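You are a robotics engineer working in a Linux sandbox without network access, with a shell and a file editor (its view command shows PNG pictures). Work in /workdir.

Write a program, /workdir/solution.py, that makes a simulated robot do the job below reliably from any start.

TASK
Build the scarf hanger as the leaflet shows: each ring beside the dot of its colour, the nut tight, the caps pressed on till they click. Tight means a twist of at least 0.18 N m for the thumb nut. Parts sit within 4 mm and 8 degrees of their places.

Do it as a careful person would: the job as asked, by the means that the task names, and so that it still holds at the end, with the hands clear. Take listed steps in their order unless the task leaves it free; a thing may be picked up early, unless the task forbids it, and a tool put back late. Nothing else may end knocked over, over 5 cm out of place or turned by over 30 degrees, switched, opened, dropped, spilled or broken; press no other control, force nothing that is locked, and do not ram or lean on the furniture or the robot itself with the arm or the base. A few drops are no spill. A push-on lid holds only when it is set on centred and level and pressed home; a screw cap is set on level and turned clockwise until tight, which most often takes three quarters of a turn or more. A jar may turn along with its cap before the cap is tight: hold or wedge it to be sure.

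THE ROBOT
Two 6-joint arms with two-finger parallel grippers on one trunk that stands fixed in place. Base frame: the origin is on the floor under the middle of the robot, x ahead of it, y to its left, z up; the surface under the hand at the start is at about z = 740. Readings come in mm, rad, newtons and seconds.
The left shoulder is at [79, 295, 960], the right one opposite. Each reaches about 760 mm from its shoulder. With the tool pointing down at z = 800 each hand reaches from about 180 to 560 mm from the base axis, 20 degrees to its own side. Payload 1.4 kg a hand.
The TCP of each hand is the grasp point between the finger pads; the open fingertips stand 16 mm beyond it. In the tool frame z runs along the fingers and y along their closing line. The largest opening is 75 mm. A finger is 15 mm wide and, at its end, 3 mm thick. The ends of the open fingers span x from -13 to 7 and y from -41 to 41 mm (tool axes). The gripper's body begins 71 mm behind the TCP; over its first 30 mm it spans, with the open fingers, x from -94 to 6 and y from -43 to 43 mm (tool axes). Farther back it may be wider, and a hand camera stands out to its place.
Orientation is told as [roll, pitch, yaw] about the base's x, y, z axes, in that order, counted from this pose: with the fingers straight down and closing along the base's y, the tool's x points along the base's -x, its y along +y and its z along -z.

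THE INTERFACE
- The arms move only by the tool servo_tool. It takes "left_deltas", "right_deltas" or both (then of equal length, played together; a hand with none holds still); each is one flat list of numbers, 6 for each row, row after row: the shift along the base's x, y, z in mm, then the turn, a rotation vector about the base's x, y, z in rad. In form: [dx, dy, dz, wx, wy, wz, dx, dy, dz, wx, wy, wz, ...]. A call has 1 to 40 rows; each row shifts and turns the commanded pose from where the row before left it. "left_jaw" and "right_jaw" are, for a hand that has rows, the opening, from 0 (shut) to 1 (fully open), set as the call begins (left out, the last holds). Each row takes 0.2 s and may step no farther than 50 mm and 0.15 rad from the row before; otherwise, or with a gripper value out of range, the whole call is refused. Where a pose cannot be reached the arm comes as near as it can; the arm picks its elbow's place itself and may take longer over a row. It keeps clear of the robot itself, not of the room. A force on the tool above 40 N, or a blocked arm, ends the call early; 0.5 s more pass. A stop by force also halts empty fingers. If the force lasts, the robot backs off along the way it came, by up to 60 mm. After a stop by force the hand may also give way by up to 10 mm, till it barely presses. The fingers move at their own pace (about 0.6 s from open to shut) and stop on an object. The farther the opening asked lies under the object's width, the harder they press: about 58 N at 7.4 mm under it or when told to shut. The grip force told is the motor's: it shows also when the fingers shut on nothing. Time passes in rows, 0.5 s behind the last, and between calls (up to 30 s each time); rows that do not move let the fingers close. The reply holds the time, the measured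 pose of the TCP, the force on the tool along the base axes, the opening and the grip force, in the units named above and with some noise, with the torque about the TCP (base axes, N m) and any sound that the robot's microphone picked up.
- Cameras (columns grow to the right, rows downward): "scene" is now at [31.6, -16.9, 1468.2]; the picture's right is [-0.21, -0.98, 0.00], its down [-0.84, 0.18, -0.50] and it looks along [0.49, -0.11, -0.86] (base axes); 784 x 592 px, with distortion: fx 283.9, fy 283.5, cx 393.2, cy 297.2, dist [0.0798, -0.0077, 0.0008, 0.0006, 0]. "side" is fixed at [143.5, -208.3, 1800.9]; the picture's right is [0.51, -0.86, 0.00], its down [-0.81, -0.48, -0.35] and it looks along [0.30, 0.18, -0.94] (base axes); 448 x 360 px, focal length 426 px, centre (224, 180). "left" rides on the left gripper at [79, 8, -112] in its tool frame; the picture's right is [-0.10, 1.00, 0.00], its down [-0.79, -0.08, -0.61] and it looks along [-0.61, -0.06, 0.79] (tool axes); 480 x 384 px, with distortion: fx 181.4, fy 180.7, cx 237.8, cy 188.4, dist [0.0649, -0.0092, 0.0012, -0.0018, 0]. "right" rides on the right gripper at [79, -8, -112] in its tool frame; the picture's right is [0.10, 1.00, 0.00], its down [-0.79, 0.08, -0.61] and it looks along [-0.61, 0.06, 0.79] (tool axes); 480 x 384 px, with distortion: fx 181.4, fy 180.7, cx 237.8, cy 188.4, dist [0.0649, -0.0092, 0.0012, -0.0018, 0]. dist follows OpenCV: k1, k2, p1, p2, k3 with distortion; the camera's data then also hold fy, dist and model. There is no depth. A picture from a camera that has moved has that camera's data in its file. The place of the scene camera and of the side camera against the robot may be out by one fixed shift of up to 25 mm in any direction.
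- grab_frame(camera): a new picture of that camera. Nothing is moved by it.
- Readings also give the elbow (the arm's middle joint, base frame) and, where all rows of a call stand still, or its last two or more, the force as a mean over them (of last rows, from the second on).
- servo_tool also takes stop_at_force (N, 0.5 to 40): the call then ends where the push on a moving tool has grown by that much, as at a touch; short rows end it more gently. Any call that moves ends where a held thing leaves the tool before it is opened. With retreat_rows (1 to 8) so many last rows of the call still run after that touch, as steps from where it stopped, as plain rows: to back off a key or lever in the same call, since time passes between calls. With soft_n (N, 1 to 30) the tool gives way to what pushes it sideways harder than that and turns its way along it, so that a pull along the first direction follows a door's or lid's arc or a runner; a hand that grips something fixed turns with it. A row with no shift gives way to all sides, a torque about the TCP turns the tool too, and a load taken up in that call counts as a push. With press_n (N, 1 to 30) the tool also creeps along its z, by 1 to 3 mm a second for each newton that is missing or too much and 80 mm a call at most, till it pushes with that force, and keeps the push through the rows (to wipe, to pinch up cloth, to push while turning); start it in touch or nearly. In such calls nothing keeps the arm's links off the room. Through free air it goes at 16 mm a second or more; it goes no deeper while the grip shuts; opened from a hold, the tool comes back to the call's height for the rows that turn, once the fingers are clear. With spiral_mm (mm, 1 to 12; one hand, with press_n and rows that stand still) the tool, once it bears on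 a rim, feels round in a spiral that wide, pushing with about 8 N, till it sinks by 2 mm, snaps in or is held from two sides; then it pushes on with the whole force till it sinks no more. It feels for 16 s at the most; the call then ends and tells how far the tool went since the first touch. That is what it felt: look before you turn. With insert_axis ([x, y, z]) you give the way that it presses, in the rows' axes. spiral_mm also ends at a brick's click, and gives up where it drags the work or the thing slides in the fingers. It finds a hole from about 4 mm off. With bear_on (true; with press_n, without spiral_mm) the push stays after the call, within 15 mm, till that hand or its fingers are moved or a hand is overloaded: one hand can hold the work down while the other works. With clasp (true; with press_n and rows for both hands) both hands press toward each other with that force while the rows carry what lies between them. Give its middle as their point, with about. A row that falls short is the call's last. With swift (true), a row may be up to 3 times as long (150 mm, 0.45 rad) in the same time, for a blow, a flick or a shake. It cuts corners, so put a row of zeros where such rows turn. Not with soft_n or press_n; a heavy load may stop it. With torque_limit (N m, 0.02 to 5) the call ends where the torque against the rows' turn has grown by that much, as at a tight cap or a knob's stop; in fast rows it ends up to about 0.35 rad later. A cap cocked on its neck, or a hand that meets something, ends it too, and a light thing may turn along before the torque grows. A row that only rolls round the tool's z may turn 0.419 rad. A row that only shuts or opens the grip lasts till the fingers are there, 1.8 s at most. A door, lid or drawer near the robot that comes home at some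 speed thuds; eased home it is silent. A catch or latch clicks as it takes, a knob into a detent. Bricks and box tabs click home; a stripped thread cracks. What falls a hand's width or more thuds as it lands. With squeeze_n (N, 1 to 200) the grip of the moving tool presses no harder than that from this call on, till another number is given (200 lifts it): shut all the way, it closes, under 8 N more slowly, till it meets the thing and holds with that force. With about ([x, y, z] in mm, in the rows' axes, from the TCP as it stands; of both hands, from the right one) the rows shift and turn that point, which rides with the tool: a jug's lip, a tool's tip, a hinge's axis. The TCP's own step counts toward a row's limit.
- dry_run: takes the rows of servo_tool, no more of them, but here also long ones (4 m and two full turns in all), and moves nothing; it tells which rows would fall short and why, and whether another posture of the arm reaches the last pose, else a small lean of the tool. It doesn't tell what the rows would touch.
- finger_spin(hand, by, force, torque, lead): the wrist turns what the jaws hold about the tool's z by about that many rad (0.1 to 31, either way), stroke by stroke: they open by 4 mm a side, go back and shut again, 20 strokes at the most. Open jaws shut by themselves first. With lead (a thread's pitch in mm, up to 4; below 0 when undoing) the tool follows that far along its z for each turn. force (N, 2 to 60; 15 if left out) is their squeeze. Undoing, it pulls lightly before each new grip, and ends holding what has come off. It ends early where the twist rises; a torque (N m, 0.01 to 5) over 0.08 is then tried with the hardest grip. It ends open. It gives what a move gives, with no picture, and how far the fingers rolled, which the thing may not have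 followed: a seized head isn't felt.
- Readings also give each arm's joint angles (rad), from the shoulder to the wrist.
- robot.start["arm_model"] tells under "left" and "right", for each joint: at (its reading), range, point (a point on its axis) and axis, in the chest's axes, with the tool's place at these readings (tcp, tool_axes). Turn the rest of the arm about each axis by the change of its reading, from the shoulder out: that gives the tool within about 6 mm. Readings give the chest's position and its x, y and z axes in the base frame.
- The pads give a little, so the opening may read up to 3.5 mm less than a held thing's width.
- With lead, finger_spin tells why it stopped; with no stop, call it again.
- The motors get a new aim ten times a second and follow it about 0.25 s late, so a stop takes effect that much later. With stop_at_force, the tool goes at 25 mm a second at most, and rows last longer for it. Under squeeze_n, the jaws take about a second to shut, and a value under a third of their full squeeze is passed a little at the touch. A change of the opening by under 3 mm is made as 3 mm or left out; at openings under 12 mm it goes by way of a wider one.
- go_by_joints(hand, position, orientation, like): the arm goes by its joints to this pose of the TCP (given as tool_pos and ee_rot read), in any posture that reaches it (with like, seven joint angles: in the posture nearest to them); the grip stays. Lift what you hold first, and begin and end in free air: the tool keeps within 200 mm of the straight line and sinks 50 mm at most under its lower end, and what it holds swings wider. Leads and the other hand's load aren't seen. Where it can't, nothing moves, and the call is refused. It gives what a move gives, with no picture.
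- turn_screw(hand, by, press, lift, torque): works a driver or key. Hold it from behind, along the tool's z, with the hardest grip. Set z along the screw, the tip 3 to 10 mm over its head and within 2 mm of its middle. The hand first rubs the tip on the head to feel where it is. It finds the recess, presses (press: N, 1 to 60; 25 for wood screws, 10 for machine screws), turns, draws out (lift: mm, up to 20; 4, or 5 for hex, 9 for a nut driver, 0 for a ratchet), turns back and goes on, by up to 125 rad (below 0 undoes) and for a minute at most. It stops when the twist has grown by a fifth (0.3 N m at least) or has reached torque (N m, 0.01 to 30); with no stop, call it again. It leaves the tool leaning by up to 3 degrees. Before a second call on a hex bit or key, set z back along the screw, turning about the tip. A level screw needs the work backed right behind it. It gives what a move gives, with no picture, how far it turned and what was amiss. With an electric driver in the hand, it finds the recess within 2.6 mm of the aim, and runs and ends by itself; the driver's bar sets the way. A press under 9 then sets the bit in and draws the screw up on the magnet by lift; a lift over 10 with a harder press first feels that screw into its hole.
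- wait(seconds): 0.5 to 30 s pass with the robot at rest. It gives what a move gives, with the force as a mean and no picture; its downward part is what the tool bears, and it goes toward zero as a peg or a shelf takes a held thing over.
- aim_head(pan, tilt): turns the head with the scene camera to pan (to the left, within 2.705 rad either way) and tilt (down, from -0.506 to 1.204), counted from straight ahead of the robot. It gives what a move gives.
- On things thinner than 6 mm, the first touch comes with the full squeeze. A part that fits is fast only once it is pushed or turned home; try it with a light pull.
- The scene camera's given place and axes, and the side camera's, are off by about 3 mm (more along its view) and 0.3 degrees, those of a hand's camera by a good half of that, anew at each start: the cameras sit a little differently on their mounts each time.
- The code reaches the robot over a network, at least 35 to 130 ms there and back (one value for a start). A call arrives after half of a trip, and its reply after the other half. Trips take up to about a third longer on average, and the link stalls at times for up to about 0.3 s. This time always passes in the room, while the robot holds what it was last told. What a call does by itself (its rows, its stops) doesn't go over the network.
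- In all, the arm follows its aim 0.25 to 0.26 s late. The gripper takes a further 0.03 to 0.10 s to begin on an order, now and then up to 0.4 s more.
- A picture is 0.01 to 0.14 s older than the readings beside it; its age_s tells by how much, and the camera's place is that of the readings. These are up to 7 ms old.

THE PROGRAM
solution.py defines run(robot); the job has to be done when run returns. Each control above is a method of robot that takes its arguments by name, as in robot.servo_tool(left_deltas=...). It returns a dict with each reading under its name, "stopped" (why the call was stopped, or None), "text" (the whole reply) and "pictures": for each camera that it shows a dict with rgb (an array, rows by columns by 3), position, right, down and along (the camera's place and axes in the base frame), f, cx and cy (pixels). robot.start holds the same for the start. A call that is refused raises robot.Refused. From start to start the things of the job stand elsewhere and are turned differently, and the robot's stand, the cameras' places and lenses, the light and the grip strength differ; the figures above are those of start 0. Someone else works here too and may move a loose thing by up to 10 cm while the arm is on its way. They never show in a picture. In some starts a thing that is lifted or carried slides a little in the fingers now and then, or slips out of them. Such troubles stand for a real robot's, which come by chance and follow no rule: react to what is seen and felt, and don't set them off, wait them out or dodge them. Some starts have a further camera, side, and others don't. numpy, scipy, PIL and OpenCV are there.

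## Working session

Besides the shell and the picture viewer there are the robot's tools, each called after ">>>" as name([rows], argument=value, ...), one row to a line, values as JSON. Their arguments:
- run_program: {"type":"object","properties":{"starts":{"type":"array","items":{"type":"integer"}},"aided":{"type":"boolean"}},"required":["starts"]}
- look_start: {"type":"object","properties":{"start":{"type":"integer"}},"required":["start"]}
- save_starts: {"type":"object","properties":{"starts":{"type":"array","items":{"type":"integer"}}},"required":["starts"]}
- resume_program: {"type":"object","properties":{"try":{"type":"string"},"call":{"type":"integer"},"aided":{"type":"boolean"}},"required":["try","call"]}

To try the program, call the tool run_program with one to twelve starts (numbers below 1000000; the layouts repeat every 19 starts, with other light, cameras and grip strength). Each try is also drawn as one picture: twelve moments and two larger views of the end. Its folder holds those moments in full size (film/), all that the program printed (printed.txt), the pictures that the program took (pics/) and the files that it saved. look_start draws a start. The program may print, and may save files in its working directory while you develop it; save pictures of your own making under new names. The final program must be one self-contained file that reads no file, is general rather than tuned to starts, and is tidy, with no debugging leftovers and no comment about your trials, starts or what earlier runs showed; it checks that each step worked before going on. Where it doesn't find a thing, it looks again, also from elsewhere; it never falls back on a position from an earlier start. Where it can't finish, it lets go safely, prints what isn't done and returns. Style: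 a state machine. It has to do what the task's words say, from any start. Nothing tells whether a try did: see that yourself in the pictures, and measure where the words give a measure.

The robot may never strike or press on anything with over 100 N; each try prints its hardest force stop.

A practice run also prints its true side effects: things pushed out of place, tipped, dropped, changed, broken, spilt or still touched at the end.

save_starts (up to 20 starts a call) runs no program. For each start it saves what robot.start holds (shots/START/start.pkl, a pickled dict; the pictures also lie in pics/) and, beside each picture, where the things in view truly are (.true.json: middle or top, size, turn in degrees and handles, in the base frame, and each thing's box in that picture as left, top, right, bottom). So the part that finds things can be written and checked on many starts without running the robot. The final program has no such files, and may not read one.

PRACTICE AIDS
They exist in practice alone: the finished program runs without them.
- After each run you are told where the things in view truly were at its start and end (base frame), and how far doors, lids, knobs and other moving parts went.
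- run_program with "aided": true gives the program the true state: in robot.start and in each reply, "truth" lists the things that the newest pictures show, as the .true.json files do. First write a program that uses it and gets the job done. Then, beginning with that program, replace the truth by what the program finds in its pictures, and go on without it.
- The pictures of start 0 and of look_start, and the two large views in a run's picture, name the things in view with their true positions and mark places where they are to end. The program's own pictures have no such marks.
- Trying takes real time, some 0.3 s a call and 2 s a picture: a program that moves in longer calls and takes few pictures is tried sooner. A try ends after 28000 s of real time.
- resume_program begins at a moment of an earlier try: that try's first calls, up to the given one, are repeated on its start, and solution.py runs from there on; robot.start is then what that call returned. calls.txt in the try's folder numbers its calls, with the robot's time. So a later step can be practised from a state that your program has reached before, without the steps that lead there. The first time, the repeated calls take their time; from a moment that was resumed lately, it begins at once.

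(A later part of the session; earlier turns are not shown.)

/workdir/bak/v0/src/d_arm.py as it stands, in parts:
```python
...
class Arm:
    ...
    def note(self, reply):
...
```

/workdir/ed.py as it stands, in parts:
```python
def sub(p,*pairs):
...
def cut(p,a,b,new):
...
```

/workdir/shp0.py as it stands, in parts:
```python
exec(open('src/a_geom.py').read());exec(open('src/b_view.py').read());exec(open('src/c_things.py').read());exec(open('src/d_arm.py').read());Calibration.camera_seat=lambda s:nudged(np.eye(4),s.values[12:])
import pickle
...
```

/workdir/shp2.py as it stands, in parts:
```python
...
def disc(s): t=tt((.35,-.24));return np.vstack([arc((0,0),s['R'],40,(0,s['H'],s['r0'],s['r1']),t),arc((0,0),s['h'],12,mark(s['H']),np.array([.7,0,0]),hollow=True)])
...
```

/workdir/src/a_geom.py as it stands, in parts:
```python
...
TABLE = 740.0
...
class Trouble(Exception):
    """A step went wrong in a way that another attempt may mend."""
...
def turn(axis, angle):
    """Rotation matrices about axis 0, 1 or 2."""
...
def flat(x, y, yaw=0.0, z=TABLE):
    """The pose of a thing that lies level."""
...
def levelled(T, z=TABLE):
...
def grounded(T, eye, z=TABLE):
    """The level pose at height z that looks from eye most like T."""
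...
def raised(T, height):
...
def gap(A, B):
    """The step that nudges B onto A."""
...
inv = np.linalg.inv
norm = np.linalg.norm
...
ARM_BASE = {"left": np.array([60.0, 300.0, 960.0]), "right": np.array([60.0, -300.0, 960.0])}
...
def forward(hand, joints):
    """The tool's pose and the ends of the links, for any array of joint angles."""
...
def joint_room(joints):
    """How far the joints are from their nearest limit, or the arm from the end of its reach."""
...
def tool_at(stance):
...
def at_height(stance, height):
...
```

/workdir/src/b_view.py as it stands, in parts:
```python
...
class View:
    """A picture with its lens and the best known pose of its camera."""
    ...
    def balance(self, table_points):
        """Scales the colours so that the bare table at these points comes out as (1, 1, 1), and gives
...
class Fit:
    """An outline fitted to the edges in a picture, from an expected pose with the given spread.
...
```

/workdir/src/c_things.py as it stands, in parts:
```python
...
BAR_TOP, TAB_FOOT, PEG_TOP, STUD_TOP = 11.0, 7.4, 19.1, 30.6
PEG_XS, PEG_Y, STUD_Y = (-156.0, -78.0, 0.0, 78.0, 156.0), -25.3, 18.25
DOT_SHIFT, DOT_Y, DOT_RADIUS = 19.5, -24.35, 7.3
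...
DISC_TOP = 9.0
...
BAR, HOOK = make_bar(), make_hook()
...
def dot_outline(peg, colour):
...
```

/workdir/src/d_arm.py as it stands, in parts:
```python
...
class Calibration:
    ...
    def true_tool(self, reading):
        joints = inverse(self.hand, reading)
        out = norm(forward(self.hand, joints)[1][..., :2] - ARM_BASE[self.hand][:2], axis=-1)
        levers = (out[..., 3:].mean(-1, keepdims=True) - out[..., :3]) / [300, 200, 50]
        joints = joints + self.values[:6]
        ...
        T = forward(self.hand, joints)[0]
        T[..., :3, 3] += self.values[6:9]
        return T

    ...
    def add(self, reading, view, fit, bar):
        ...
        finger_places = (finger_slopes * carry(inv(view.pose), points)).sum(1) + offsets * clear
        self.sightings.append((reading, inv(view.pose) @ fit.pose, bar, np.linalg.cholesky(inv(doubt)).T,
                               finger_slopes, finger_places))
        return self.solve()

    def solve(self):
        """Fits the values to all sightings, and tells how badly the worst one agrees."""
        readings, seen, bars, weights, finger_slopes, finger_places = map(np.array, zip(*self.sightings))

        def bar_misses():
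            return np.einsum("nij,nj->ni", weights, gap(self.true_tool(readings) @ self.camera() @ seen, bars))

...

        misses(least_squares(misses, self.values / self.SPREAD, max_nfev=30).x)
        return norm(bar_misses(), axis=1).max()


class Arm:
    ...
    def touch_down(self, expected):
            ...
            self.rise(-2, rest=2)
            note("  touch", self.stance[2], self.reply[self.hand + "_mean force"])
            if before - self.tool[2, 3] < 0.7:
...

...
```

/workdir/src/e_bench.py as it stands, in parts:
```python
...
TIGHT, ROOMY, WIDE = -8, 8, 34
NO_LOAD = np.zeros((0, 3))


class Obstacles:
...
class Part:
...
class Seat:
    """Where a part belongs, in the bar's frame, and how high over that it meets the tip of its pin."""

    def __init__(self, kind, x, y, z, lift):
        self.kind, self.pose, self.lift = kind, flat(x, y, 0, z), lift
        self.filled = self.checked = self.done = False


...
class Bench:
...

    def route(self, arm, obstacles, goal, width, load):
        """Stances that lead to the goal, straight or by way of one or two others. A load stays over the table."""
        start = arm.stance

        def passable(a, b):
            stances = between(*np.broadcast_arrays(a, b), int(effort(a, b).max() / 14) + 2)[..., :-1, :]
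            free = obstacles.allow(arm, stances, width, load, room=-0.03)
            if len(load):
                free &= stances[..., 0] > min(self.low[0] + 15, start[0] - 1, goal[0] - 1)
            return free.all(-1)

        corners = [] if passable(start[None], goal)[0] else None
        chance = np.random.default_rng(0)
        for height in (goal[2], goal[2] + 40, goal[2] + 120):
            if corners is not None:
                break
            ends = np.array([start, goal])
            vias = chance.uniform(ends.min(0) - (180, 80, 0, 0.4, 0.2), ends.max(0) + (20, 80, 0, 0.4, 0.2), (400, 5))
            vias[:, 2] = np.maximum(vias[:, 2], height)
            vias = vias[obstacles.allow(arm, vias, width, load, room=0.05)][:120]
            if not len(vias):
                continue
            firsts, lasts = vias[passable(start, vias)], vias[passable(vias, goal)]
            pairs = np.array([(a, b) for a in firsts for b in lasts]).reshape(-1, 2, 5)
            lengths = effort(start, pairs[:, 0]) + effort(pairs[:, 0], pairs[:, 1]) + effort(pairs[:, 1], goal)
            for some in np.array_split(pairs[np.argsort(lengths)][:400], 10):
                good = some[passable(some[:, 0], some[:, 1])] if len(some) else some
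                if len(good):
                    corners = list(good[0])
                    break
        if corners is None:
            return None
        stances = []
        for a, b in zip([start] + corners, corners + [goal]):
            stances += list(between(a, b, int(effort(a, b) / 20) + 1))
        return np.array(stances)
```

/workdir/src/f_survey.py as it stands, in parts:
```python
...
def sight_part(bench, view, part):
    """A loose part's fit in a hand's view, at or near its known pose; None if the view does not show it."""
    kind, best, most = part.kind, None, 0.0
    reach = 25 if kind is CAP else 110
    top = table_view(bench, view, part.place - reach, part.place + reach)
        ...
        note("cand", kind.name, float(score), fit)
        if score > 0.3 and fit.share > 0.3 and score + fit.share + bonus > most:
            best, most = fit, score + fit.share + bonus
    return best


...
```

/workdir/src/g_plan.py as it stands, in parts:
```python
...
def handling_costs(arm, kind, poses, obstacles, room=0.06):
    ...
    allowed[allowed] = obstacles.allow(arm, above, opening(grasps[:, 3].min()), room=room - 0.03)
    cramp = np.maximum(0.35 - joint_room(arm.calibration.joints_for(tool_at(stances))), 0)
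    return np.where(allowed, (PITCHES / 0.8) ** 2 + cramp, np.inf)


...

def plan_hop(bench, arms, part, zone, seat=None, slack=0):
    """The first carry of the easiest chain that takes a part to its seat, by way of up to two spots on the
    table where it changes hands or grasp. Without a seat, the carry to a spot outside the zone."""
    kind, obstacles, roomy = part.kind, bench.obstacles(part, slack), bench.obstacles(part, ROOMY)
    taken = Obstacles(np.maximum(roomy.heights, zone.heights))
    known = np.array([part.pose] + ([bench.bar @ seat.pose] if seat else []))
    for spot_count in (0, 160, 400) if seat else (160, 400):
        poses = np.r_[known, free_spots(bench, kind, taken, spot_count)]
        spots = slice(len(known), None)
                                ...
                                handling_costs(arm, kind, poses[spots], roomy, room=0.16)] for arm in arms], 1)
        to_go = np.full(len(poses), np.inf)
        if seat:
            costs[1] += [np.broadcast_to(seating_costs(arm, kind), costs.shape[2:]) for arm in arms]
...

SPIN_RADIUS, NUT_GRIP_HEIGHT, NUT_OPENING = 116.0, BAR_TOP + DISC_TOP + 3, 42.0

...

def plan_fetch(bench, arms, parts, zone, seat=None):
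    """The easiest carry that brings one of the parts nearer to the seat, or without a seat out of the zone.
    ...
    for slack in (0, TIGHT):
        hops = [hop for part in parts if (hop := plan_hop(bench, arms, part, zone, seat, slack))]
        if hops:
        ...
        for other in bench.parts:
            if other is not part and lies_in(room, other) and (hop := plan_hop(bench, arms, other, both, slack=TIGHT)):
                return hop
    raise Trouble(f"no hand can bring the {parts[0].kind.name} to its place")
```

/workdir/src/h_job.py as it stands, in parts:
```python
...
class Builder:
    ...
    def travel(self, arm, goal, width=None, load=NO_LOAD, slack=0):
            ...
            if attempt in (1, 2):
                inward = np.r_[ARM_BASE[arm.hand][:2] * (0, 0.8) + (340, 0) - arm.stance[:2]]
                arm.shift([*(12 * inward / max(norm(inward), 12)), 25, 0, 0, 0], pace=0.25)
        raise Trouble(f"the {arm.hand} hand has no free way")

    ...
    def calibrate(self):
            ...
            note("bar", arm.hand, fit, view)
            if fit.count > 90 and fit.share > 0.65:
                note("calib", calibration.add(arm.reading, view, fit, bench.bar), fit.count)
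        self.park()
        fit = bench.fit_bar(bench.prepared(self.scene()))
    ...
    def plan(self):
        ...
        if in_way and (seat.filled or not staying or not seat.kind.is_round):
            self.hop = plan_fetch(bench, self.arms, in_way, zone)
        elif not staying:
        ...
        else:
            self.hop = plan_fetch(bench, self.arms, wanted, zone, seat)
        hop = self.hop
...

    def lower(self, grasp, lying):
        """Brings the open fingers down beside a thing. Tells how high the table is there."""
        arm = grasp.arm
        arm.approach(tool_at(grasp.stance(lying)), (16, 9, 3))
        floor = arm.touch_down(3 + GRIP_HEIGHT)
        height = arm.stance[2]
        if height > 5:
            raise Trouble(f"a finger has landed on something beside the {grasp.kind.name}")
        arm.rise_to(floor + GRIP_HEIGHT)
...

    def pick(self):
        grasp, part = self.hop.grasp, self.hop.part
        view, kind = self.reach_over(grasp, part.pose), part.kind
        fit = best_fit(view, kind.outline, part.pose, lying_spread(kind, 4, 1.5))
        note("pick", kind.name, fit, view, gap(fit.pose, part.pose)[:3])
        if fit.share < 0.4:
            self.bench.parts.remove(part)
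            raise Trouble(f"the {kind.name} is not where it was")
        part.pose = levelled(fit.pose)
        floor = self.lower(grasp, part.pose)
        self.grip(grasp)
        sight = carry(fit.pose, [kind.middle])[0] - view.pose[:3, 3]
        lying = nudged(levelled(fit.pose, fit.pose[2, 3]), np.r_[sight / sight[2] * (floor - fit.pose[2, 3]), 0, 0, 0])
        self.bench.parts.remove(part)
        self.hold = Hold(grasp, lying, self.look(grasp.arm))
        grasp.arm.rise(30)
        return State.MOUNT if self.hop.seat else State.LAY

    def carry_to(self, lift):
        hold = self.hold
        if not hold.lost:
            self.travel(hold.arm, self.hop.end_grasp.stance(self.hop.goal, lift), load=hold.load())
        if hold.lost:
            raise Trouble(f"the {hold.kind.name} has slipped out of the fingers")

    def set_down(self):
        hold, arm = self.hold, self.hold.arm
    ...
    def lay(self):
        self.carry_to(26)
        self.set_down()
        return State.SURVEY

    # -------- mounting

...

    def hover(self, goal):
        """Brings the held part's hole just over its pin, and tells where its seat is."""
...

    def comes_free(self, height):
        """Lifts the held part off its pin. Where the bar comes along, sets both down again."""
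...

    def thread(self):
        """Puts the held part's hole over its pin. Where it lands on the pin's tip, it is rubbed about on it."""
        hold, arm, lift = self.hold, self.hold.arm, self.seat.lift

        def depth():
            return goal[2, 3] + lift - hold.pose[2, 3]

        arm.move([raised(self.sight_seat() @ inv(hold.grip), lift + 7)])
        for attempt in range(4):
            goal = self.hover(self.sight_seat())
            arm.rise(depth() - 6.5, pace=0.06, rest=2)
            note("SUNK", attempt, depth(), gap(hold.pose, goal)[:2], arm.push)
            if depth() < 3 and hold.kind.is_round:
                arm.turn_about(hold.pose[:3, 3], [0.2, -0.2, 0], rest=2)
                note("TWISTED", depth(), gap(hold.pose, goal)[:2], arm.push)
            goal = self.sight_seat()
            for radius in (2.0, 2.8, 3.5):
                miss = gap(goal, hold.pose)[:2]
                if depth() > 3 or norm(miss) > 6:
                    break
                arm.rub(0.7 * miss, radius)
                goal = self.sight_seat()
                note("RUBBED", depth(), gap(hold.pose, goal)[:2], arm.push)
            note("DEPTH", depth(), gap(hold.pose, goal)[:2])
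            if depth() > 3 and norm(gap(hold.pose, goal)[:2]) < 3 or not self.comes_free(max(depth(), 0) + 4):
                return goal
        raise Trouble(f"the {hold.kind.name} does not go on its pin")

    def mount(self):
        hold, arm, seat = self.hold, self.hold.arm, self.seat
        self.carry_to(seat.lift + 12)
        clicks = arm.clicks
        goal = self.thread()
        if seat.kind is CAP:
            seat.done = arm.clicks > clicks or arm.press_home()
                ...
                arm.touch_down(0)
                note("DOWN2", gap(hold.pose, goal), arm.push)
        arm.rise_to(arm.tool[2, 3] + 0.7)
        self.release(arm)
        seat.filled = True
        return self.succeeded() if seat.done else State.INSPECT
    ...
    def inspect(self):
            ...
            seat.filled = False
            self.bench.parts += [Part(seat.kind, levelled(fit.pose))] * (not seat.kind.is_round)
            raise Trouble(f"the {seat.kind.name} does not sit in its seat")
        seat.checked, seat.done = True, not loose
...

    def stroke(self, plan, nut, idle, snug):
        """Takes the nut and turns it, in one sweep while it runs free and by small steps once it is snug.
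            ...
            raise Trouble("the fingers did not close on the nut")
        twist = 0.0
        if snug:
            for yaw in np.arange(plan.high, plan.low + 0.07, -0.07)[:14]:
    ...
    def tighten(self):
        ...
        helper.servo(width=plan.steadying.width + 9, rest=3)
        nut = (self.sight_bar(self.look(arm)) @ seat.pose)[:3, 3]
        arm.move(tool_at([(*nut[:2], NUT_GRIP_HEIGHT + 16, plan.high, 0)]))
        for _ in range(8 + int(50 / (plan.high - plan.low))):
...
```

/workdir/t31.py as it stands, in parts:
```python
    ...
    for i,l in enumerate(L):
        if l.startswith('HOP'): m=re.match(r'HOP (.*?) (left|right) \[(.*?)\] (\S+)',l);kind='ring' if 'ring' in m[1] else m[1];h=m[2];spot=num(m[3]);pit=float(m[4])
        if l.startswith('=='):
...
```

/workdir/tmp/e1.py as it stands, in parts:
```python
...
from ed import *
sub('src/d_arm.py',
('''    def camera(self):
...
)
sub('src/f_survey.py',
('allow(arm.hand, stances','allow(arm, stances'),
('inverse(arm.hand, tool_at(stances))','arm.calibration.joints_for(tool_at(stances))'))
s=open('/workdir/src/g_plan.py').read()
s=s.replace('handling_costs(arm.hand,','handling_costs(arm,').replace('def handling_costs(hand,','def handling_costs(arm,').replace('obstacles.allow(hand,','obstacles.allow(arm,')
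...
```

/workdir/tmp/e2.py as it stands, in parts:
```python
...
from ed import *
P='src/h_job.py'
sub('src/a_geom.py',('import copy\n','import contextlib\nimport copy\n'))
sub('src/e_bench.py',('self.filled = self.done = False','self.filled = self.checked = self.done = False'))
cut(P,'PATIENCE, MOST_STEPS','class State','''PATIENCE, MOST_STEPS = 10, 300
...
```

```bash
cd /workdir && cat runs/02[6-9]_start*/printed.txt | grep "^Trying" | sed -E 's/(pink|orange|green|blue|purple) ring/ring/; s/(left|right)/X/' | sort | uniq -c | sort -rn; cat runs/029_start*/printed.txt | grep "TEXT" | sed -E 's/[-0-9.]+/N/g; s/(left|right)/X/g' | cut -c1-130 | sort | uniq -c | sort -rn | head -12; grep -c "" runs/029_start*/printed.txt | tr '\n' ' '
```

```text
     25 Trying to learn where an arm truly is: the X hand has no free way.
     22 Trying to turn the nut tight: the fingers did not close on the bar.
     20 Trying to take a part: the ring is not where it was.
     14 Trying to find the bar and the loose parts again: the X hand has no free way.
     12 Trying to choose the next step: no hand can bring the cap to its place.
     10 Trying to turn the nut tight: the fingers did not close on the nut.
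     10 Trying to look for a missing part with the hands' cameras: the ring is nowhere to be seen.
     10 Trying to choose the next step: no hand can bring the clamp disc to its place.
      6 Trying to take a part: the hook is not where it was.
      6 Trying to learn where an arm truly is: the bar has not stayed in sight and in place.
      5 Trying to put the part on its pin: the hook has slid in the fingers.
      5 Trying to put the part on its pin: the clamp disc has slid in the fingers.
      5 Trying to choose the next step: no hand can bring the hook to its place.
      4 Trying to turn the nut tight: the X hand met nothing below it.
      4 Trying to put the part on its pin: the bar is not where it was.
      3 Trying to take a part: the thumb nut is not where it was.
      3 Trying to put the part on its pin: the hook does not go on its pin.
      3 Trying to put the part on its pin: the cap has slid in the fingers.
      2 Trying to take a part: a finger has landed on something beside the ring.
      1 Trying to take a part: the fingers did not close on the clamp disc.
      1 Trying to take a part: the clamp disc is not where it was.
      1 Trying to set the part down on the table: the X hand met nothing below it.
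      1 Trying to see that the part sits in its seat: the hook does not sit in its seat.
      1 Trying to put the part on its pin: the thumb nut has slid in the fingers.
      1 Trying to put the part on its pin: the ring has slid in the fingers.
      1 Trying to put the part on its pin: the cap does not go on its pin.
      1 Trying to put the part on its pin: the X arm was stopped: stopped in row 11 (left hand): the held thing left the tool; the commanded pose is now the measured one.
      1 Trying to find the bar, the table and the leaflet: the leaflet or the dots are not in sight.
      1 Trying to find the bar, the table and the leaflet: the bar is not in sight.
      1 Trying to choose the next step: the nut is out of reach.
     44   TEXT N heard: snap
     21   TEXT N X hand out of reach, approached as far as the arm can: row N (row N: the arm is stretched; short by N mm and N rad)
     15   TEXT N stopped in row N (X hand): the torque grew by the amount asked; the commanded pose is now the measured one
     13   TEXT N X hand out of reach, approached as far as the arm can: row N (row N: the arm can't take that pose from this posture; shor
      3   TEXT N stopped in row N (X hand): the held thing X the tool; the commanded pose is now the measured one
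      1   TEXT N heard: thud
      1   TEXT N X hand out of reach, approached as far as the arm can: row N (row N: joint N at its end (N is at the shoulder); short by 
runs/029_start40/printed.txt:363 runs/029_start41/printed.txt:366 runs/029_start43/printed.txt:814 runs/029_start44/printed.txt:763 runs/029_start45/printed.txt:579 runs/029_start47/printed.txt:659 runs/029_start48/printed.txt:568 runs/029_start49/printed.txt:938 runs/029_start51/printed.txt:821 runs/029_start53/printed.txt:200 runs/029_start54/printed.txt:770 runs/029_start55/printed.txt:762 
```

```bash
cd /workdir && grep -n -B3 -A4 "held thing" runs/029_start*/printed.txt | cut -c10-200 | head -50; grep -n -B6 -A2 "has slid" runs/029_start55/printed.txt | cut -c1-170 | head -24;  grep -n "can't take that pose\|at its end" runs/029_start*/printed.txt | cut -c10-220
```

```text
start41/printed.txt-173-stroke [458.11  10.34  22.16  -2.49  -0.  ] 0.06 0.00 [ 493.17 -176.62    5.97    1.57    0.7 ]
start41/printed.txt-174-stroke [459.99  10.03  22.19  -2.49  -0.01] 0.02 0.00 [ 493.35 -176.52    6.34    1.58    0.7 ]
start41/printed.txt-175-stroke [459.37  10.95  22.13  -2.49  -0.01] 0.03 0.00 [ 493.35 -176.52    6.54    1.58    0.7 ]
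start41/printed.txt:176:  TEXT 295 stopped in row 3 (left hand): the held thing left the tool; the commanded pose is now the measured one
start41/printed.txt-177-  TEXT 296 stopped in row 12 (left hand): the torque grew by the amount asked; the commanded pose is now the measured one
start41/printed.txt-178-stroke [461.28  11.68  22.32  -0.14   0.01] -0.06 0.12 [ 492.35 -176.63    6.32    1.57    0.7 ]
start41/printed.txt-179-twist [457.5    8.78  21.83   1.16  -0.01] 0.08 [ 491.02 -176.74    6.24    1.57    0.7 ]
start41/printed.txt-180-twist [458.04   9.77  21.47   1.09  -0.  ] 0.13 [ 490.29 -176.75    6.13    1.58    0.69]

start54/printed.txt-209-shut 1.85 25.00
start54/printed.txt-210-grip n44/0.75 p[ 517.53 -301.78  738.19] r[  0.06  -0.04 -53.86] sw0.12 [ 2.08 -0.04  0.15] 25.00
start54/printed.txt-211-== 215 MOUNT 388s real 369
start54/printed.txt:212:  TEXT 216 stopped in row 11 (left hand): the held thing left the tool; the commanded pose is now the measured one
start54/printed.txt:213:Trying to put the part on its pin: the left arm was stopped: stopped in row 11 (left hand): the held thing left the tool; the commanded pose is now the measured one.
start54/printed.txt-214-== 216 RECOVER 391s real 372
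start54/printed.txt-215-== 216 SURVEY 391s real 372
start54/printed.txt-216-survey n231/0.86 p[430.85 -56.45 740.03] r[  0.37   0.22 -90.01] sw-0.07 ['th', 'pi', 'or', 'gr', 'bl', 'pu', 'ca', 'ca', 'ca', 'ca', 'ca']
start54/printed.txt-217-== 218 PLAN 398s real 376

start54/printed.txt-310-low [-1.61  0.36] 1.42 -0.02
start54/printed.txt-311-stroke [448.92 -53.31  22.64  -1.29  -0.01] 0.03 0.00 [399.7  126.49   1.54  -1.51   0.7 ]
start54/printed.txt-312-stroke [447.85 -54.77  21.66  -1.29  -0.01] 0.05 0.00 [400.13 125.25   1.97  -1.51   0.7 ]
start54/printed.txt:313:  TEXT 383 stopped in row 4 (right hand): the held thing left the tool; the commanded pose is now the measured one
start54/printed.txt-314-stroke [448.53 -54.84  20.84  -1.29  -0.01] 0.02 0.00 [400.53 125.54   1.77  -1.51   0.7 ]
start54/printed.txt-315-  TEXT 388 stopped in row 24 (right hand): the torque grew by the amount asked; the commanded pose is now the measured one
start54/printed.txt-316-stroke [445.35 -54.1   21.61  -0.27  -0.01] -0.01 0.12 [400.83 125.73   1.86  -1.51   0.7 ]
start54/printed.txt-317-Trying to turn the nut tight: the fingers did not close on the nut.
139-low [-2.15 -0.28] 1.49 -0.62
140-shut 1.14 34.30
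141-grip n34/0.71 p[ 449.25 -121.18  739.39] r[ -0.03   0.02 -42.03] sw-0.25 [ 0.39 -0.07  0.01] 34.30
142-== 223 MOUNT 447s real 401
143-grip n28/0.61 p[ 284.42 -297.36  782.92] r[ -0.66   0.37 -42.04] sw-0.17 [ 4.61 -0.04 -0.01] 32.60
144-slid [-4.61 -0.04  0.  ] [0.01 0.7  0.  ]
145:Trying to put the part on its pin: the clamp disc has slid in the fingers.
146-== 225 RECOVER 452s real 405
147-== 226 LAY 453s real 406
--
154-low [-1.67  1.42] 1.77 -0.85
155-shut 1.34 34.30
156-grip n41/0.85 p[472.05 -20.83 739.27] r[  0.02   0.01 -29.94] sw-0.21 [0.9  0.01 0.11] 34.30
157-== 250 MOUNT 495s real 432
158-grip n35/0.78 p[ 287.78 -299.31  784.44] r[ -0.53  -0.04 -29.94] sw-0.02 [5.57 0.07 0.  ] 32.60
159-slid [-5.57  0.07 -0.02] [0.   0.53 0.  ]
160:Trying to put the part on its pin: the clamp disc has slid in the fingers.
161-== 252 RECOVER 500s real 436
162-== 253 LAY 501s real 437
start40/printed.txt:317:  TEXT 447 right hand out of reach, approached as far as the arm can: row 2 (row 2: the arm can't take that pose from this posture; short by 6.0 mm and 0.0 rad)
start40/printed.txt:321:  TEXT 449 right hand out of reach, approached as far as the arm can: row 2 (row 2: the arm can't take that pose from this posture; short by 5.0 mm and 0.0 rad)
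start40/printed.txt:325:  TEXT 451 right hand out of reach, approached as far as the arm can: row 1 (row 1: the arm can't take that pose from this posture; short by 3.0 mm and 0.0 rad)
start40/printed.txt:329:  TEXT 453 right hand out of reach, approached as far as the arm can: row 1 (row 1: the arm can't take that pose from this posture; short by 4.0 mm and 0.0 rad)
start40/printed.txt:333:  TEXT 455 right hand out of reach, approached as far as the arm can: row 1 (row 1: the arm can't take that pose from this posture; short by 3.0 mm and 0.0 rad)
start40/printed.txt:337:  TEXT 457 right hand out of reach, approached as far as the arm can: row 2 (row 2: the arm can't take that pose from this posture; short by 3.0 mm and 0.0 rad)
start40/printed.txt:341:  TEXT 459 right hand out of reach, approached as far as the arm can: row 2 (row 2: the arm can't take that pose from this posture; short by 4.0 mm and 0.0 rad)
start40/printed.txt:347:  TEXT 461 right hand out of reach, approached as far as the arm can: row 2 (row 2: the arm can't take that pose from this posture; short by 3.0 mm and 0.0 rad)
start40/printed.txt:348:  TEXT 462 right hand out of reach, approached as far as the arm can: row 1 (row 1: the arm can't take that pose from this posture; short by 7.0 mm and 0.0 rad)
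start49/printed.txt:604:  TEXT 777 right hand out of reach, approached as far as the arm can: row 3 (row 3: the arm can't take that pose from this posture; short by 9.0 mm and 0.0 rad)
start49/printed.txt:630:  TEXT 823 right hand out of reach, approached as far as the arm can: row 2 (row 2: the arm can't take that pose from this posture; short by 5.0 mm and 0.0 rad)
start49/printed.txt:637:  TEXT 834 right hand out of reach, approached as far as the arm can: row 1 (row 1: the arm can't take that pose from this posture; short by 4.0 mm and 0.0 rad)
start49/printed.txt:677:  TEXT 894 right hand out of reach, approached as far as the arm can: row 13 (row 13: the arm can't take that pose from this posture; short by 3.0 mm and 0.017 rad)
start49/printed.txt:678:  TEXT 900 right hand out of reach, approached as far as the arm can: row 3 (row 3: joint 4 at its end (1 is at the shoulder); short by 9.0 mm and 0.0 rad)
```

```bash
cd /workdir && cat > t41.py <<'EOF'
from t11 import *
num=lambda s:np.array([float(x) for x in re.findall(r'-?\d+\.?\d*',s)])
R={}
for run in sys.argv[1:]:
  for d in sorted(glob.glob('runs/%s_start*'%run)):
    L=open(d+'/printed.txt').read().split('\n')
    for i,l in enumerate(L):
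        if l.startswith('HOP'): m=re.match(r'HOP (.*?) (left|right) \[(.*?)\] (\S+)',l);kind='ring' if 'ring' in m[1] else m[1];h=m[2];spot=num(m[3]);pit=float(m[4])
        if l.startswith('survey'): yaw=np.radians(num(l.split('r[')[1])[2])
        if l.startswith('DEPTH'):
            x=num(l)
            if x[0]>3:
                e=turn(2,-yaw)[:2,:2]@x[1:3];R.setdefault(kind,[]).append(e)
                if kind=='hook': print(d[-2:],h,spot,pit,x[0],e,'tool',turn(2,-spot[2])[:2,:2]@e)
for k,a in R.items(): print(k,len(a),np.mean(a,0),np.std(a,0))
EOF
python3 t41.py 029
```

```text
40 right [11.8  46.    0.74  7.8 ] 8.0 5.28 [-0.71 -0.92] tool [-1.14 -0.2 ]
41 right [11.8  46.    0.74  7.8 ] 0.0 3.41 [ 0.31 -1.2 ] tool [-0.58 -1.09]
43 right [11.8  46.    0.74  7.8 ] 8.0 4.39 [-0.01 -0.63] tool [-0.43 -0.46]
44 right [11.8  46.    0.74  7.8 ] 16.0 4.6 [ 0.46 -0.38] tool [ 0.09 -0.59]
45 left [11.8  46.    0.74  7.8 ] 16.0 10.71 [ 1.34 -0.25] tool [ 0.82 -1.08]
47 right [11.8  46.    0.74  7.8 ] 8.0 5.03 [ 0.25 -1.37] tool [-0.74 -1.18]
48 left [11.8  46.    0.74  7.8 ] 8.0 6.51 [ 0.3  -1.27] tool [-0.64 -1.14]
49 right [20.48 54.19  0.98  7.8 ] 16.0 3.09 [-0.08  0.55] tool [0.41 0.38]
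51 right [11.8  46.    0.74  7.8 ] 8.0 4.74 [-0.51 -0.21] tool [-0.52  0.19]
53 right [11.8  46.    0.74  7.8 ] 0.0 3.9 [-2.2  -1.48] tool [-2.62  0.39]
54 left [11.8  46.    0.74  7.8 ] 16.0 11.61 [-0.17 -1.5 ] tool [-1.13 -1.  ]
55 right [11.8  46.    0.74  7.8 ] 0.0 4.51 [ 2.72 -2.56] tool [ 0.28 -3.72]
55 right [11.8  46.    0.74  7.8 ] 0.0 5.21 [ 0.88 -0.29] tool [ 0.46 -0.81]
hook 13 [ 0.2  -0.88] [1.09 0.77]
clamp disc 11 [0.23 0.16] [0.55 1.03]
thumb nut 10 [-0.14 -0.71] [0.37 0.31]
ring 49 [0.21 0.28] [0.44 0.6 ]
cap 45 [0.1  0.08] [0.46 1.37]
```

```bash
cd /workdir && cat > t42.py <<'EOF'
from t11 import *
num=lambda s:np.array([float(x) for x in re.findall(r'-?\d+\.?\d*',s)])
R={}
for run in sys.argv[1:]:
  for d in sorted(glob.glob('runs/%s_start*'%run)):
    for l in open(d+'/printed.txt'):
        if l.startswith('SEATED'):
            k=l.split(' n')[0].split()[-1] if 'nut' not in l else 'nut';R.setdefault(k,[]).append(num(l.split('[')[-1]))
for k,a in R.items(): print(k,len(a),'med',np.median(a,0),'sd',np.std(a,0),'max z',np.sort(np.array(a)[:,2])[-4:])
EOF
python3 t42.py 029 028 027; ls runs/029_start43 | grep -v "^o[0-9]\|^s[0-9]" | head
```

```text
hook 12 med [ 0.15 -0.51 -0.07 -0.01  0.02  0.01] sd [0.39 0.34 0.98 0.02 0.01 0.01] max z [0.27 0.4  0.69 2.29]
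disc 11 med [ 0.   -0.13 -0.3   0.02 -0.01  0.  ] sd [0.34 0.37 0.97 0.02 0.01 0.  ] max z [-0.21  0.21  0.37  2.39]
nut 22 med [ 0.22 -0.53  4.07 -0.01  0.    0.  ] sd [0.58 0.35 2.57 0.02 0.02 0.  ] max z [6.92 7.14 7.5  9.09]
ring 48 med [0.15 0.26 0.23 0.   0.   0.  ] sd [0.49 0.54 0.85 0.01 0.01 0.01] max z [1.29 1.33 1.36 1.65]
calls.pkl
calls.txt
film
film.png
pics
printed.txt
solution.py
```

```bash
cd /workdir && python3 - <<'EOF'
from ed import *
sub('src/c_things.py',('78.0, 156.0), -25.3, 18.25','78.0, 156.0), -25.05, 17.6'))
# A reach
sub('src/d_arm.py',('''        out = norm(forward(self.hand, joints)[1][..., :2] - ARM_BASE[self.hand][:2], axis=-1)
''','''        reached, ends = forward(self.hand, joints)
        out = norm(ends[..., :2] - ARM_BASE[self.hand][:2], axis=-1)
'''),('''        T[..., :3, 3] += self.values[6:9]
''','''        T[..., :3, 3] += self.values[6:9] + (reading - reached)[..., :3, 3]
'''),('self.reply[self.hand + "_mean force"])','self.push)'),
('''        self.sightings.append((reading, inv(view.pose) @ fit.pose, bar, np.linalg.cholesky(inv(doubt)).T,
                               finger_slopes, finger_places))
        return self.solve()
''','''        self.sightings.append((reading, inv(view.pose) @ fit.pose, bar, np.linalg.cholesky(inv(doubt)).T,
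                               finger_slopes, finger_places))
        misses = self.solve()
        note("calib", misses, fit.count, fit.share)
        if misses.max() > 12:
            del self.sightings[misses.argmax()]
            self.values = np.zeros(len(self.SPREAD))
            if self.sightings:
                self.solve()
'''),('and tells how badly the worst one agrees','and tells how badly each agrees'),('axis=1).max()\n','axis=1)\n'))
sub('src/h_job.py',('''            if fit.count > 90 and fit.share > 0.65:
                note("calib", calibration.add(arm.reading, view, fit, bench.bar), fit.count)
''','''            if fit.count > 90 and fit.share > 0.55:
                calibration.add(arm.reading, view, fit, bench.bar)
'''))
sub('src/g_plan.py',('''    cramp = np.maximum(0.35 - joint_room(arm.calibration.joints_for(tool_at(stances))), 0)
    return np.where(allowed, (PITCHES / 0.8) ** 2 + cramp, np.inf)
''','''    cramp = np.maximum(0.3 - joint_room(arm.calibration.joints_for(tool_at(stances))), 0)
    return np.where(allowed, (PITCHES / 0.8) ** 2 + (cramp / 0.22) ** 2, np.inf)
'''),
('def plan_hop(bench, arms, part, zone, seat=None, slack=0):','def plan_hop(bench, arms, part, zone, seat, slack, attempt):'),
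('''    table where it changes hands or grasp. Without a seat, the carry to a spot outside the zone."""
''','''    table where it changes hands or grasp. Without a seat, the carry to a spot outside the zone.
    Later attempts stray ever farther from the easiest grasp."""
'''),
('''    for spot_count in (0, 160, 400) if seat else (160, 400):
''','''    chance = np.random.default_rng(attempt)
    whim = chance.random((len(arms), len(GRASPS[kind]), 1)) + chance.random((len(arms), 1, len(PITCHES)))
    for spot_count in (0, 160, 400) if seat else (160, 400):
'''),
('''        to_go = np.full(len(poses), np.inf)
''','''        costs[0] += 0.25 * np.clip(attempt - 1, 0, 4) * (whim - 0.5)
        to_go = np.full(len(poses), np.inf)
'''),
('def plan_fetch(bench, arms, parts, zone, seat=None):','def plan_fetch(bench, arms, parts, zone, seat, attempt):'),
('plan_hop(bench, arms, part, zone, seat, slack))','plan_hop(bench, arms, part, zone, seat, slack, attempt))'),
('''            if other is not part and lies_in(room, other) and (hop := plan_hop(bench, arms, other, both, slack=TIGHT)):
                return hop
''','''            if other is not part and lies_in(room, other):
                if hop := plan_hop(bench, arms, other, both, None, TIGHT, attempt):
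                    return hop
'''),
('BAR_TOP + DISC_TOP + 3, 42.0','BAR_TOP + DISC_TOP + 5, 42.0'))
sub('src/h_job.py',('plan_fetch(bench, self.arms, in_way, zone)','plan_fetch(bench, self.arms, in_way, zone, None, self.setbacks)'),
('plan_fetch(bench, self.arms, wanted, zone, seat)','plan_fetch(bench, self.arms, wanted, zone, seat, self.setbacks)'))
# B cruise
sub('src/e_bench.py',('''NO_LOAD = np.zeros((0, 3))
''','''NO_LOAD = np.zeros((0, 3))
CRUISE_HEIGHT = 48.0
'''))
cut('src/e_bench.py','    def route(self, arm, obstacles, goal, width, load):',None,'''    def route(self, arm, obstacles, goal, width, load):
        """Stances that lead to the goal: up, across by way of up to two others, and down. A load stays
        over the table."""
        here = arm.stance
        ends = np.array([here, goal])
        if effort(here, goal) > 40:
            lifted = at_height(ends, np.maximum(ends[:, 2], CRUISE_HEIGHT))
            ends = np.where(obstacles.allow(arm, lifted, width, load, room=-0.03)[:, None], lifted, ends)
        first, last = ends

        def passable(a, b):
            stances = between(*np.broadcast_arrays(a, b), int(effort(a, b).max() / 14) + 2)[..., :-1, :]
            free = obstacles.allow(arm, stances, width, load, room=-0.03)
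            if len(load):
                free &= stances[..., 0] > min(self.low[0] + 15, first[0] - 1, last[0] - 1)
            return free.all(-1)

        def detour(height):
            low, high = ends.min(0) - (180, 80, 0, 0.4, 0.2), ends.max(0) + (20, 80, 0, 0.4, 0.2)
            vias = np.random.default_rng(int(abs(height))).uniform(low, high, (400, 5))
            vias[:, 2] = np.maximum(vias[:, 2], height)
            vias = vias[obstacles.allow(arm, vias, width, load, room=0.05)][:120]
            if len(vias):
                pairs = itertools.product(vias[passable(first, vias)], vias[passable(vias, last)])
                a, b = np.array(list(pairs)).reshape(-1, 2, 5).swapaxes(0, 1)
                for some in np.array_split(np.argsort(effort(first, a) + effort(a, b) + effort(b, last))[:400], 10):
                    for k in some[passable(a[some], b[some])] if len(some) else ():
                        return [a[k], b[k]]

        corners = [last] if passable(first[None], last)[0] else None
        for height in (last[2], last[2] + 40, last[2] + 120):
            corners = corners or detour(height)
        if corners:
            corners = [here, first, first, *corners, last, goal]
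            return np.vstack([between(a, b, int(effort(a, b) / 20) + 1) for a, b in itertools.pairwise(corners)])
''')
sub('src/e_bench.py',('''    """Where a part belongs, in the bar's frame, and how high over that it meets the tip of its pin."""

    def __init__(self, kind, x, y, z, lift):
        self.kind, self.pose, self.lift = kind, flat(x, y, 0, z), lift
''','''    """Where a part belongs, in the bar's frame; how high over that it meets the tip of its pin; and how
    far below that tip it is surely on the pin."""

    def __init__(self, kind, x, y, z, lift):
        self.kind, self.pose, self.lift = kind, flat(x, y, 0, z), lift
        self.sure_depth = 3.0 if kind in (NUT, CAP) else 0.4 * lift
'''))
# C pick
sub('src/f_survey.py',('''    kind, best, most = part.kind, None, 0.0
''','''    kind, best, most = part.kind, None, 1.0
'''),('''        if score > 0.3 and fit.share > 0.3 and score + fit.share + bonus > most:
            best, most = fit, score + fit.share + bonus
''','''        if (merit := score + 1.5 * fit.share + bonus) > most:
            best, most = fit, merit
'''))
cut('src/h_job.py','    def pick(self):','    def carry_to(','''    def pick(self):
        grasp, part = self.hop.grasp, self.hop.part
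        arm, planned = grasp.arm, grasp.stance(part.pose)
        view = self.reach_over(grasp, part.pose)
        fit = sight_part(self.bench, view, part)
        if fit is None:
            self.bench.parts.remove(part)
            raise Trouble(f"the {part.kind.name} is not where it was")
        note("pick", part.kind.name, fit, view, gap(fit.pose, part.pose)[:3])
        part.pose = levelled(fit.pose)
        stance = grasp.stance(part.pose)
        if effort(stance, planned) > 35 or joint_room(arm.calibration.joints_for(tool_at(stance))) < 0.03:
            self.park()
            return State.PLAN
        floor = self.lower(grasp, part.pose, fit.pose[2, 3])
        self.grip(grasp)
        middle = flat(*part.kind.middle[:2], 0, 0)
        lying = grounded(fit.pose @ middle, view.pose[:3, 3], floor) @ inv(middle)
        self.bench.parts.remove(part)
        self.hold = Hold(grasp, lying, self.look(arm))
        arm.rise(30)
        return State.MOUNT if self.hop.seat else State.LAY

''')
sub('src/h_job.py',('''    def lower(self, grasp, lying):
        """Brings the open fingers down beside a thing. Tells how high the table is there."""
        arm = grasp.arm
        arm.approach(tool_at(grasp.stance(lying)), (16, 9, 3))
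''','''    def lower(self, grasp, lying, seen_floor=TABLE):
        """Brings the open fingers down beside a thing. Tells how high the table is there."""
        arm, level = grasp.arm, np.clip(seen_floor - TABLE, -8, 4) / 2
        arm.approach(tool_at(grasp.stance(lying, level)), (16, 9, 3))
'''),('        if height > 5:\n','        if height > level + 5.5:\n'))
# F set_down
cut('src/h_job.py','    def set_down(self):','    # -------- mounting','''    def set_down(self, anywhere):
        hold, arm = self.hold, self.hold.arm
        arm.touch_down(hold.pose[2, 3] - TABLE - 2)
        if hold.pose[2, 3] > TABLE + 6 and not anywhere:
            raise Trouble(f"something lies under the {hold.kind.name}")
        arm.rise_to(arm.tool[2, 3] + 0.7)
        self.bench.parts.append(Part(hold.kind, levelled(hold.pose)))
        self.release(arm)

    def lay(self):
        self.carry_to(26)
        self.set_down(anywhere=self.hop.goal is self.hop.part.pose)
        return State.SURVEY

''')
sub('src/h_job.py',('                self.set_down()\n','                self.set_down(anywhere=True)\n'))
# D threading
cut('src/h_job.py','    def hover(self, goal):','    def comes_free(','''    def hover(self, aim):
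        """Brings the held part's hole just over its pin, aiming off by so much. Tells where its seat is."""
        hold, arm = self.hold, self.hold.arm
        for stage in range(7):
            goal = self.sight_seat()
            miss = gap(goal, hold.pose)[:3] + (*aim, self.seat.lift + 2.5)
            if norm(miss[:2]) < 0.4 + 0.12 * stage and miss[2] > -2 or stage == 6:
                return goal
            if miss[2] > 1.2:
                arm.rise_to(arm.tool[2, 3] + miss[2] + 1)
            else:
                arm.shift(np.r_[0.7 * miss[:2], min(miss[2], 0) * 0.7, 0, 0, 0], pace=0.1)

''')
cut('src/h_job.py','    def thread(self):','    def mount(self):','''    def thread(self):
        """Puts the held part's hole over its pin. Where it lands on the pin's tip, it is worked about there;
        if that does not help, the next go aims off against the miss."""
        hold, arm, seat, aim = self.hold, self.hold.arm, self.seat, np.zeros(2)

        def depth():
            return goal[2, 3] + seat.lift - hold.pose[2, 3]

        arm.move([raised(self.sight_seat() @ inv(hold.grip), seat.lift + 7)])
        for _ in range(6):
            goal = self.hover(aim)
            arm.rise(depth() - 6.5, pace=0.06, rest=2)
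            goal = self.sight_seat()
            miss = gap(goal, hold.pose)[:2]
            note("SUNK", _, depth(), -miss, arm.push, aim)
            if depth() < 3 and norm(miss) < 6:
                if hold.kind.is_round:
                    arm.turn_about(hold.pose[:3, 3], [0.2, -0.2, 0], rest=2)
                else:
                    arm.rub(0.7 * miss, 2.4)
                goal = self.sight_seat()
                note("RUBBED", depth(), gap(hold.pose, goal)[:2], arm.push)
            if 2.5 < depth() < seat.sure_depth:
                arm.rise(depth() - seat.sure_depth - 2.5, pace=0.06, rest=2)
                goal = self.sight_seat()
            note("DEPTH", depth(), gap(hold.pose, goal)[:2], arm.push)
            if depth() > seat.sure_depth and norm(gap(hold.pose, goal)[:2]) < 3.2:
                return goal
            if not self.comes_free(max(depth(), 0) + 4):
                return goal
            aim = np.clip(aim + 0.7 * miss, -2.5, 2.5)
        raise Trouble(f"the {hold.kind.name} does not go on its pin")

''')
sub('src/h_job.py',('''                note("DOWN2", gap(hold.pose, goal), arm.push)
''','''                note("DOWN2", gap(hold.pose, goal), arm.push)
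            if hold.pose[2, 3] - goal[2, 3] > seat.lift - seat.sure_depth:
                raise Trouble(f"the {seat.kind.name} does not go down its pin")
'''))
# E nut
cut('src/h_job.py','    def stroke(self, plan, nut, idle, snug):','        twist = 0.0\n        if snug:','''    def take_nut(self, plan, squeeze):
        """Shuts the fingers, which stand round the nut, on its middle and clear of the disc."""
        arm = plan.arm
        for height in NUT_GRIP_HEIGHT + np.array([0, 1.5, 3]):
            x, y, z = (self.sight_bar(self.look(arm)) @ flat(0, STUD_Y, 0, height))[:3, 3]
            miss = gap(tool_at((x, y, z - TABLE, plan.high, 0)), arm.tool)[:3]
            if norm(miss) > 14:
                break
            if norm(miss) > 1.2:
                arm.shift([*(0.9 * miss), 0, 0, 0], pace=0.1)
            arm.servo(width=0, rest=6, squeeze_n=squeeze)
            note("take", miss, np.array([x, y, z - TABLE]) - arm.stance[:3], arm.width)
            if 22 < arm.width < 30:
                return
            arm.servo(width=NUT_OPENING, rest=3, squeeze_n=200)
        raise Trouble("the fingers did not close on the nut")

    def stroke(self, plan, nut, idle, snug):
        """Takes the nut and turns it, in one sweep while it runs free and by small steps once it is snug.
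        Tells how hard it came to turn."""
        arm = plan.arm

        def commands(first, last):
            yaws = np.linspace(first, last, int(abs(last - first) / 0.12) + 2)[1:]
            return arm.calibration.reading_for(tool_at([(*nut[:2], nut[2] - TABLE, yaw, 0) for yaw in yaws]))

        arm.servo(commands(arm.stance[3], plan.high), rest=2, pace=1.0 if idle else 0.2)
        self.take_nut(plan, 200 if snug else 15)
''')
sub('src/h_job.py',('''        nut = (self.sight_bar(self.look(arm)) @ seat.pose)[:3, 3]
''','''        nut = (self.sight_bar(self.look(arm)) @ flat(0, STUD_Y, 0, NUT_GRIP_HEIGHT))[:3, 3]
'''),('''                inward = np.r_[ARM_BASE[arm.hand][:2] * (0, 0.8) + (340, 0) - arm.stance[:2]]
''','''                inward = ARM_BASE[arm.hand][:2] * (0, 0.8) + (340, 0) - arm.stance[:2]
'''),('''            self.bench.parts += [Part(seat.kind, levelled(fit.pose))] * (not seat.kind.is_round)
''','''            if not seat.kind.is_round:
                self.bench.parts.append(Part(seat.kind, levelled(fit.pose)))
'''))
EOF
grep -n "def tighten" -A26 src/h_job.py | head -40; python3 --version
```

```text
527:    def tighten(self):
528-        bench, seat = self.bench, self.seat
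529-        plan = plan_tightening(self.arms, bench.bar, bench.obstacles(BAR))
530-        arm, helper, idle, twist = plan.arm, plan.arm.peer, [], 0.0
531-        self.travel(arm, np.r_[plan.stud[:2], 55, plan.high, 0], width=NUT_OPENING)
532-        self.sight_bar(self.look(arm))
533-        if norm(carry(bench.bar, [[0, STUD_Y, 0]])[0] - plan.stud) > 10:
534-            raise Trouble("the bar has moved")
535-        self.travel(helper, plan.steadying.stance(bench.bar, LOOK_HEIGHT), width=opening(plan.steadying.width))
536-        self.lower(plan.steadying, bench.bar)
537-        helper.servo(width=plan.steadying.width + 9, rest=3)
538-        nut = (self.sight_bar(self.look(arm)) @ flat(0, STUD_Y, 0, NUT_GRIP_HEIGHT))[:3, 3]
539-        arm.move(tool_at([(*nut[:2], NUT_GRIP_HEIGHT + 16, plan.high, 0)]))
540-        for _ in range(8 + int(50 / (plan.high - plan.low))):
541-            twist = self.stroke(plan, nut, idle, twist >= SNUG_TWIST)
542-            if twist > FINAL_TWIST:
543-                break
544-        arm.withdraw(32)
545-        self.release(helper)
546-        if twist <= FINAL_TWIST or self.seat_fit(self.look(arm))[1][2] > 4.5:
547-            self.setbacks += 2
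548-            raise Trouble("the nut does not come down tight")
549-        seat.done, self.site = True, None
550-        return self.succeeded()
551-
552-    # -------- troubles and the end
553-
Python 3.13.15
```

```bash
cd /workdir && cat > t43.py <<'EOF'
from t11 import *
def note(*a): pass
for d in sorted(sum((glob.glob('runs/%s_start*'%r) for r in sys.argv[1:]),[])):
    f=open(d+'/calls.pkl','rb');s=pickle.load(f)
    while True:
        n,k,r=pickle.load(f)
        if n=='grab_frame': break
    view=View(r['pictures']['scene'])
    x, y = np.meshgrid(np.arange(380, 560, 6), np.arange(-350, 350, 6))
    view.balance(np.c_[x.ravel(), y.ravel(), np.full(x.size, TABLE)])
    fit=find_bar(view,(200,-400),(760,400));bar=fit.pose;c=read_dots(view,bar);eye=view.pose[:3,3]
    o=np.vstack([BAR.outline] + [dot_outline(*dot) for dot in enumerate(c)])
    out=[]
    for z in (-24,-12,0,12,24):
        g=grounded(bar,eye,bar[2,3]+z)
        f2=Fit(view,o,g,np.array([20,20,20,.003,.003,.02]),(3,2,1.5,1.5,1.5));out.append('%.1f %d/%.2f'%(f2.pose[2,3],f2.count,f2.share))
    print(d[-2:],'%.1f %d/%.2f'%(bar[2,3],fit.count,fit.share),'|',' | '.join(out),'sw %.2f'%f2.swell)
EOF
python3 t43.py 029
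```

```text
40 728.4 130/0.69 | 729.0 177/0.61 | 728.9 178/0.62 | 729.1 177/0.61 | 729.0 177/0.61 | 729.1 177/0.61 sw -0.07
41 736.0 135/0.72 | 733.5 191/0.66 | 733.4 191/0.66 | 733.7 186/0.65 | 733.7 185/0.64 | 733.9 183/0.64 sw -0.08
43 735.9 163/0.87 | 735.7 215/0.75 | 735.7 215/0.75 | 735.9 215/0.75 | 735.8 217/0.75 | 735.9 216/0.75 sw -0.09
44 724.5 106/0.56 | 725.6 178/0.62 | 725.8 175/0.61 | 726.1 176/0.61 | 726.2 173/0.60 | 726.5 171/0.59 sw -0.07
45 738.1 153/0.81 | 737.0 235/0.82 | 737.0 235/0.82 | 736.9 236/0.82 | 737.1 232/0.81 | 737.1 234/0.81 sw -0.09
47 713.6 125/0.66 | 725.2 186/0.65 | 725.2 185/0.64 | 726.2 181/0.63 | 726.3 181/0.63 | 726.5 181/0.63 sw -0.12
48 734.5 122/0.65 | 735.6 168/0.58 | 735.7 170/0.59 | 736.3 163/0.57 | 735.7 168/0.58 | 736.4 164/0.57 sw -0.16
49 729.2 122/0.65 | 729.1 195/0.68 | 729.2 194/0.67 | 729.3 194/0.67 | 729.3 195/0.68 | 729.3 194/0.67 sw -0.08
51 734.4 139/0.74 | 733.2 199/0.69 | 733.1 197/0.68 | 733.2 201/0.70 | 733.1 202/0.70 | 733.2 195/0.68 sw -0.06
53 734.8 116/0.62 | 730.6 184/0.64 | 731.3 183/0.64 | 731.1 182/0.63 | 731.3 180/0.62 | 731.5 181/0.63 sw -0.06
54 730.9 165/0.88 | 730.6 240/0.83 | 730.6 241/0.84 | 730.6 239/0.83 | 730.7 240/0.83 | 730.7 241/0.84 sw -0.06
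55 727.1 123/0.65 | 729.1 175/0.61 | 730.2 176/0.61 | 730.1 173/0.60 | 730.0 170/0.59 | 730.0 171/0.59 sw -0.10
```

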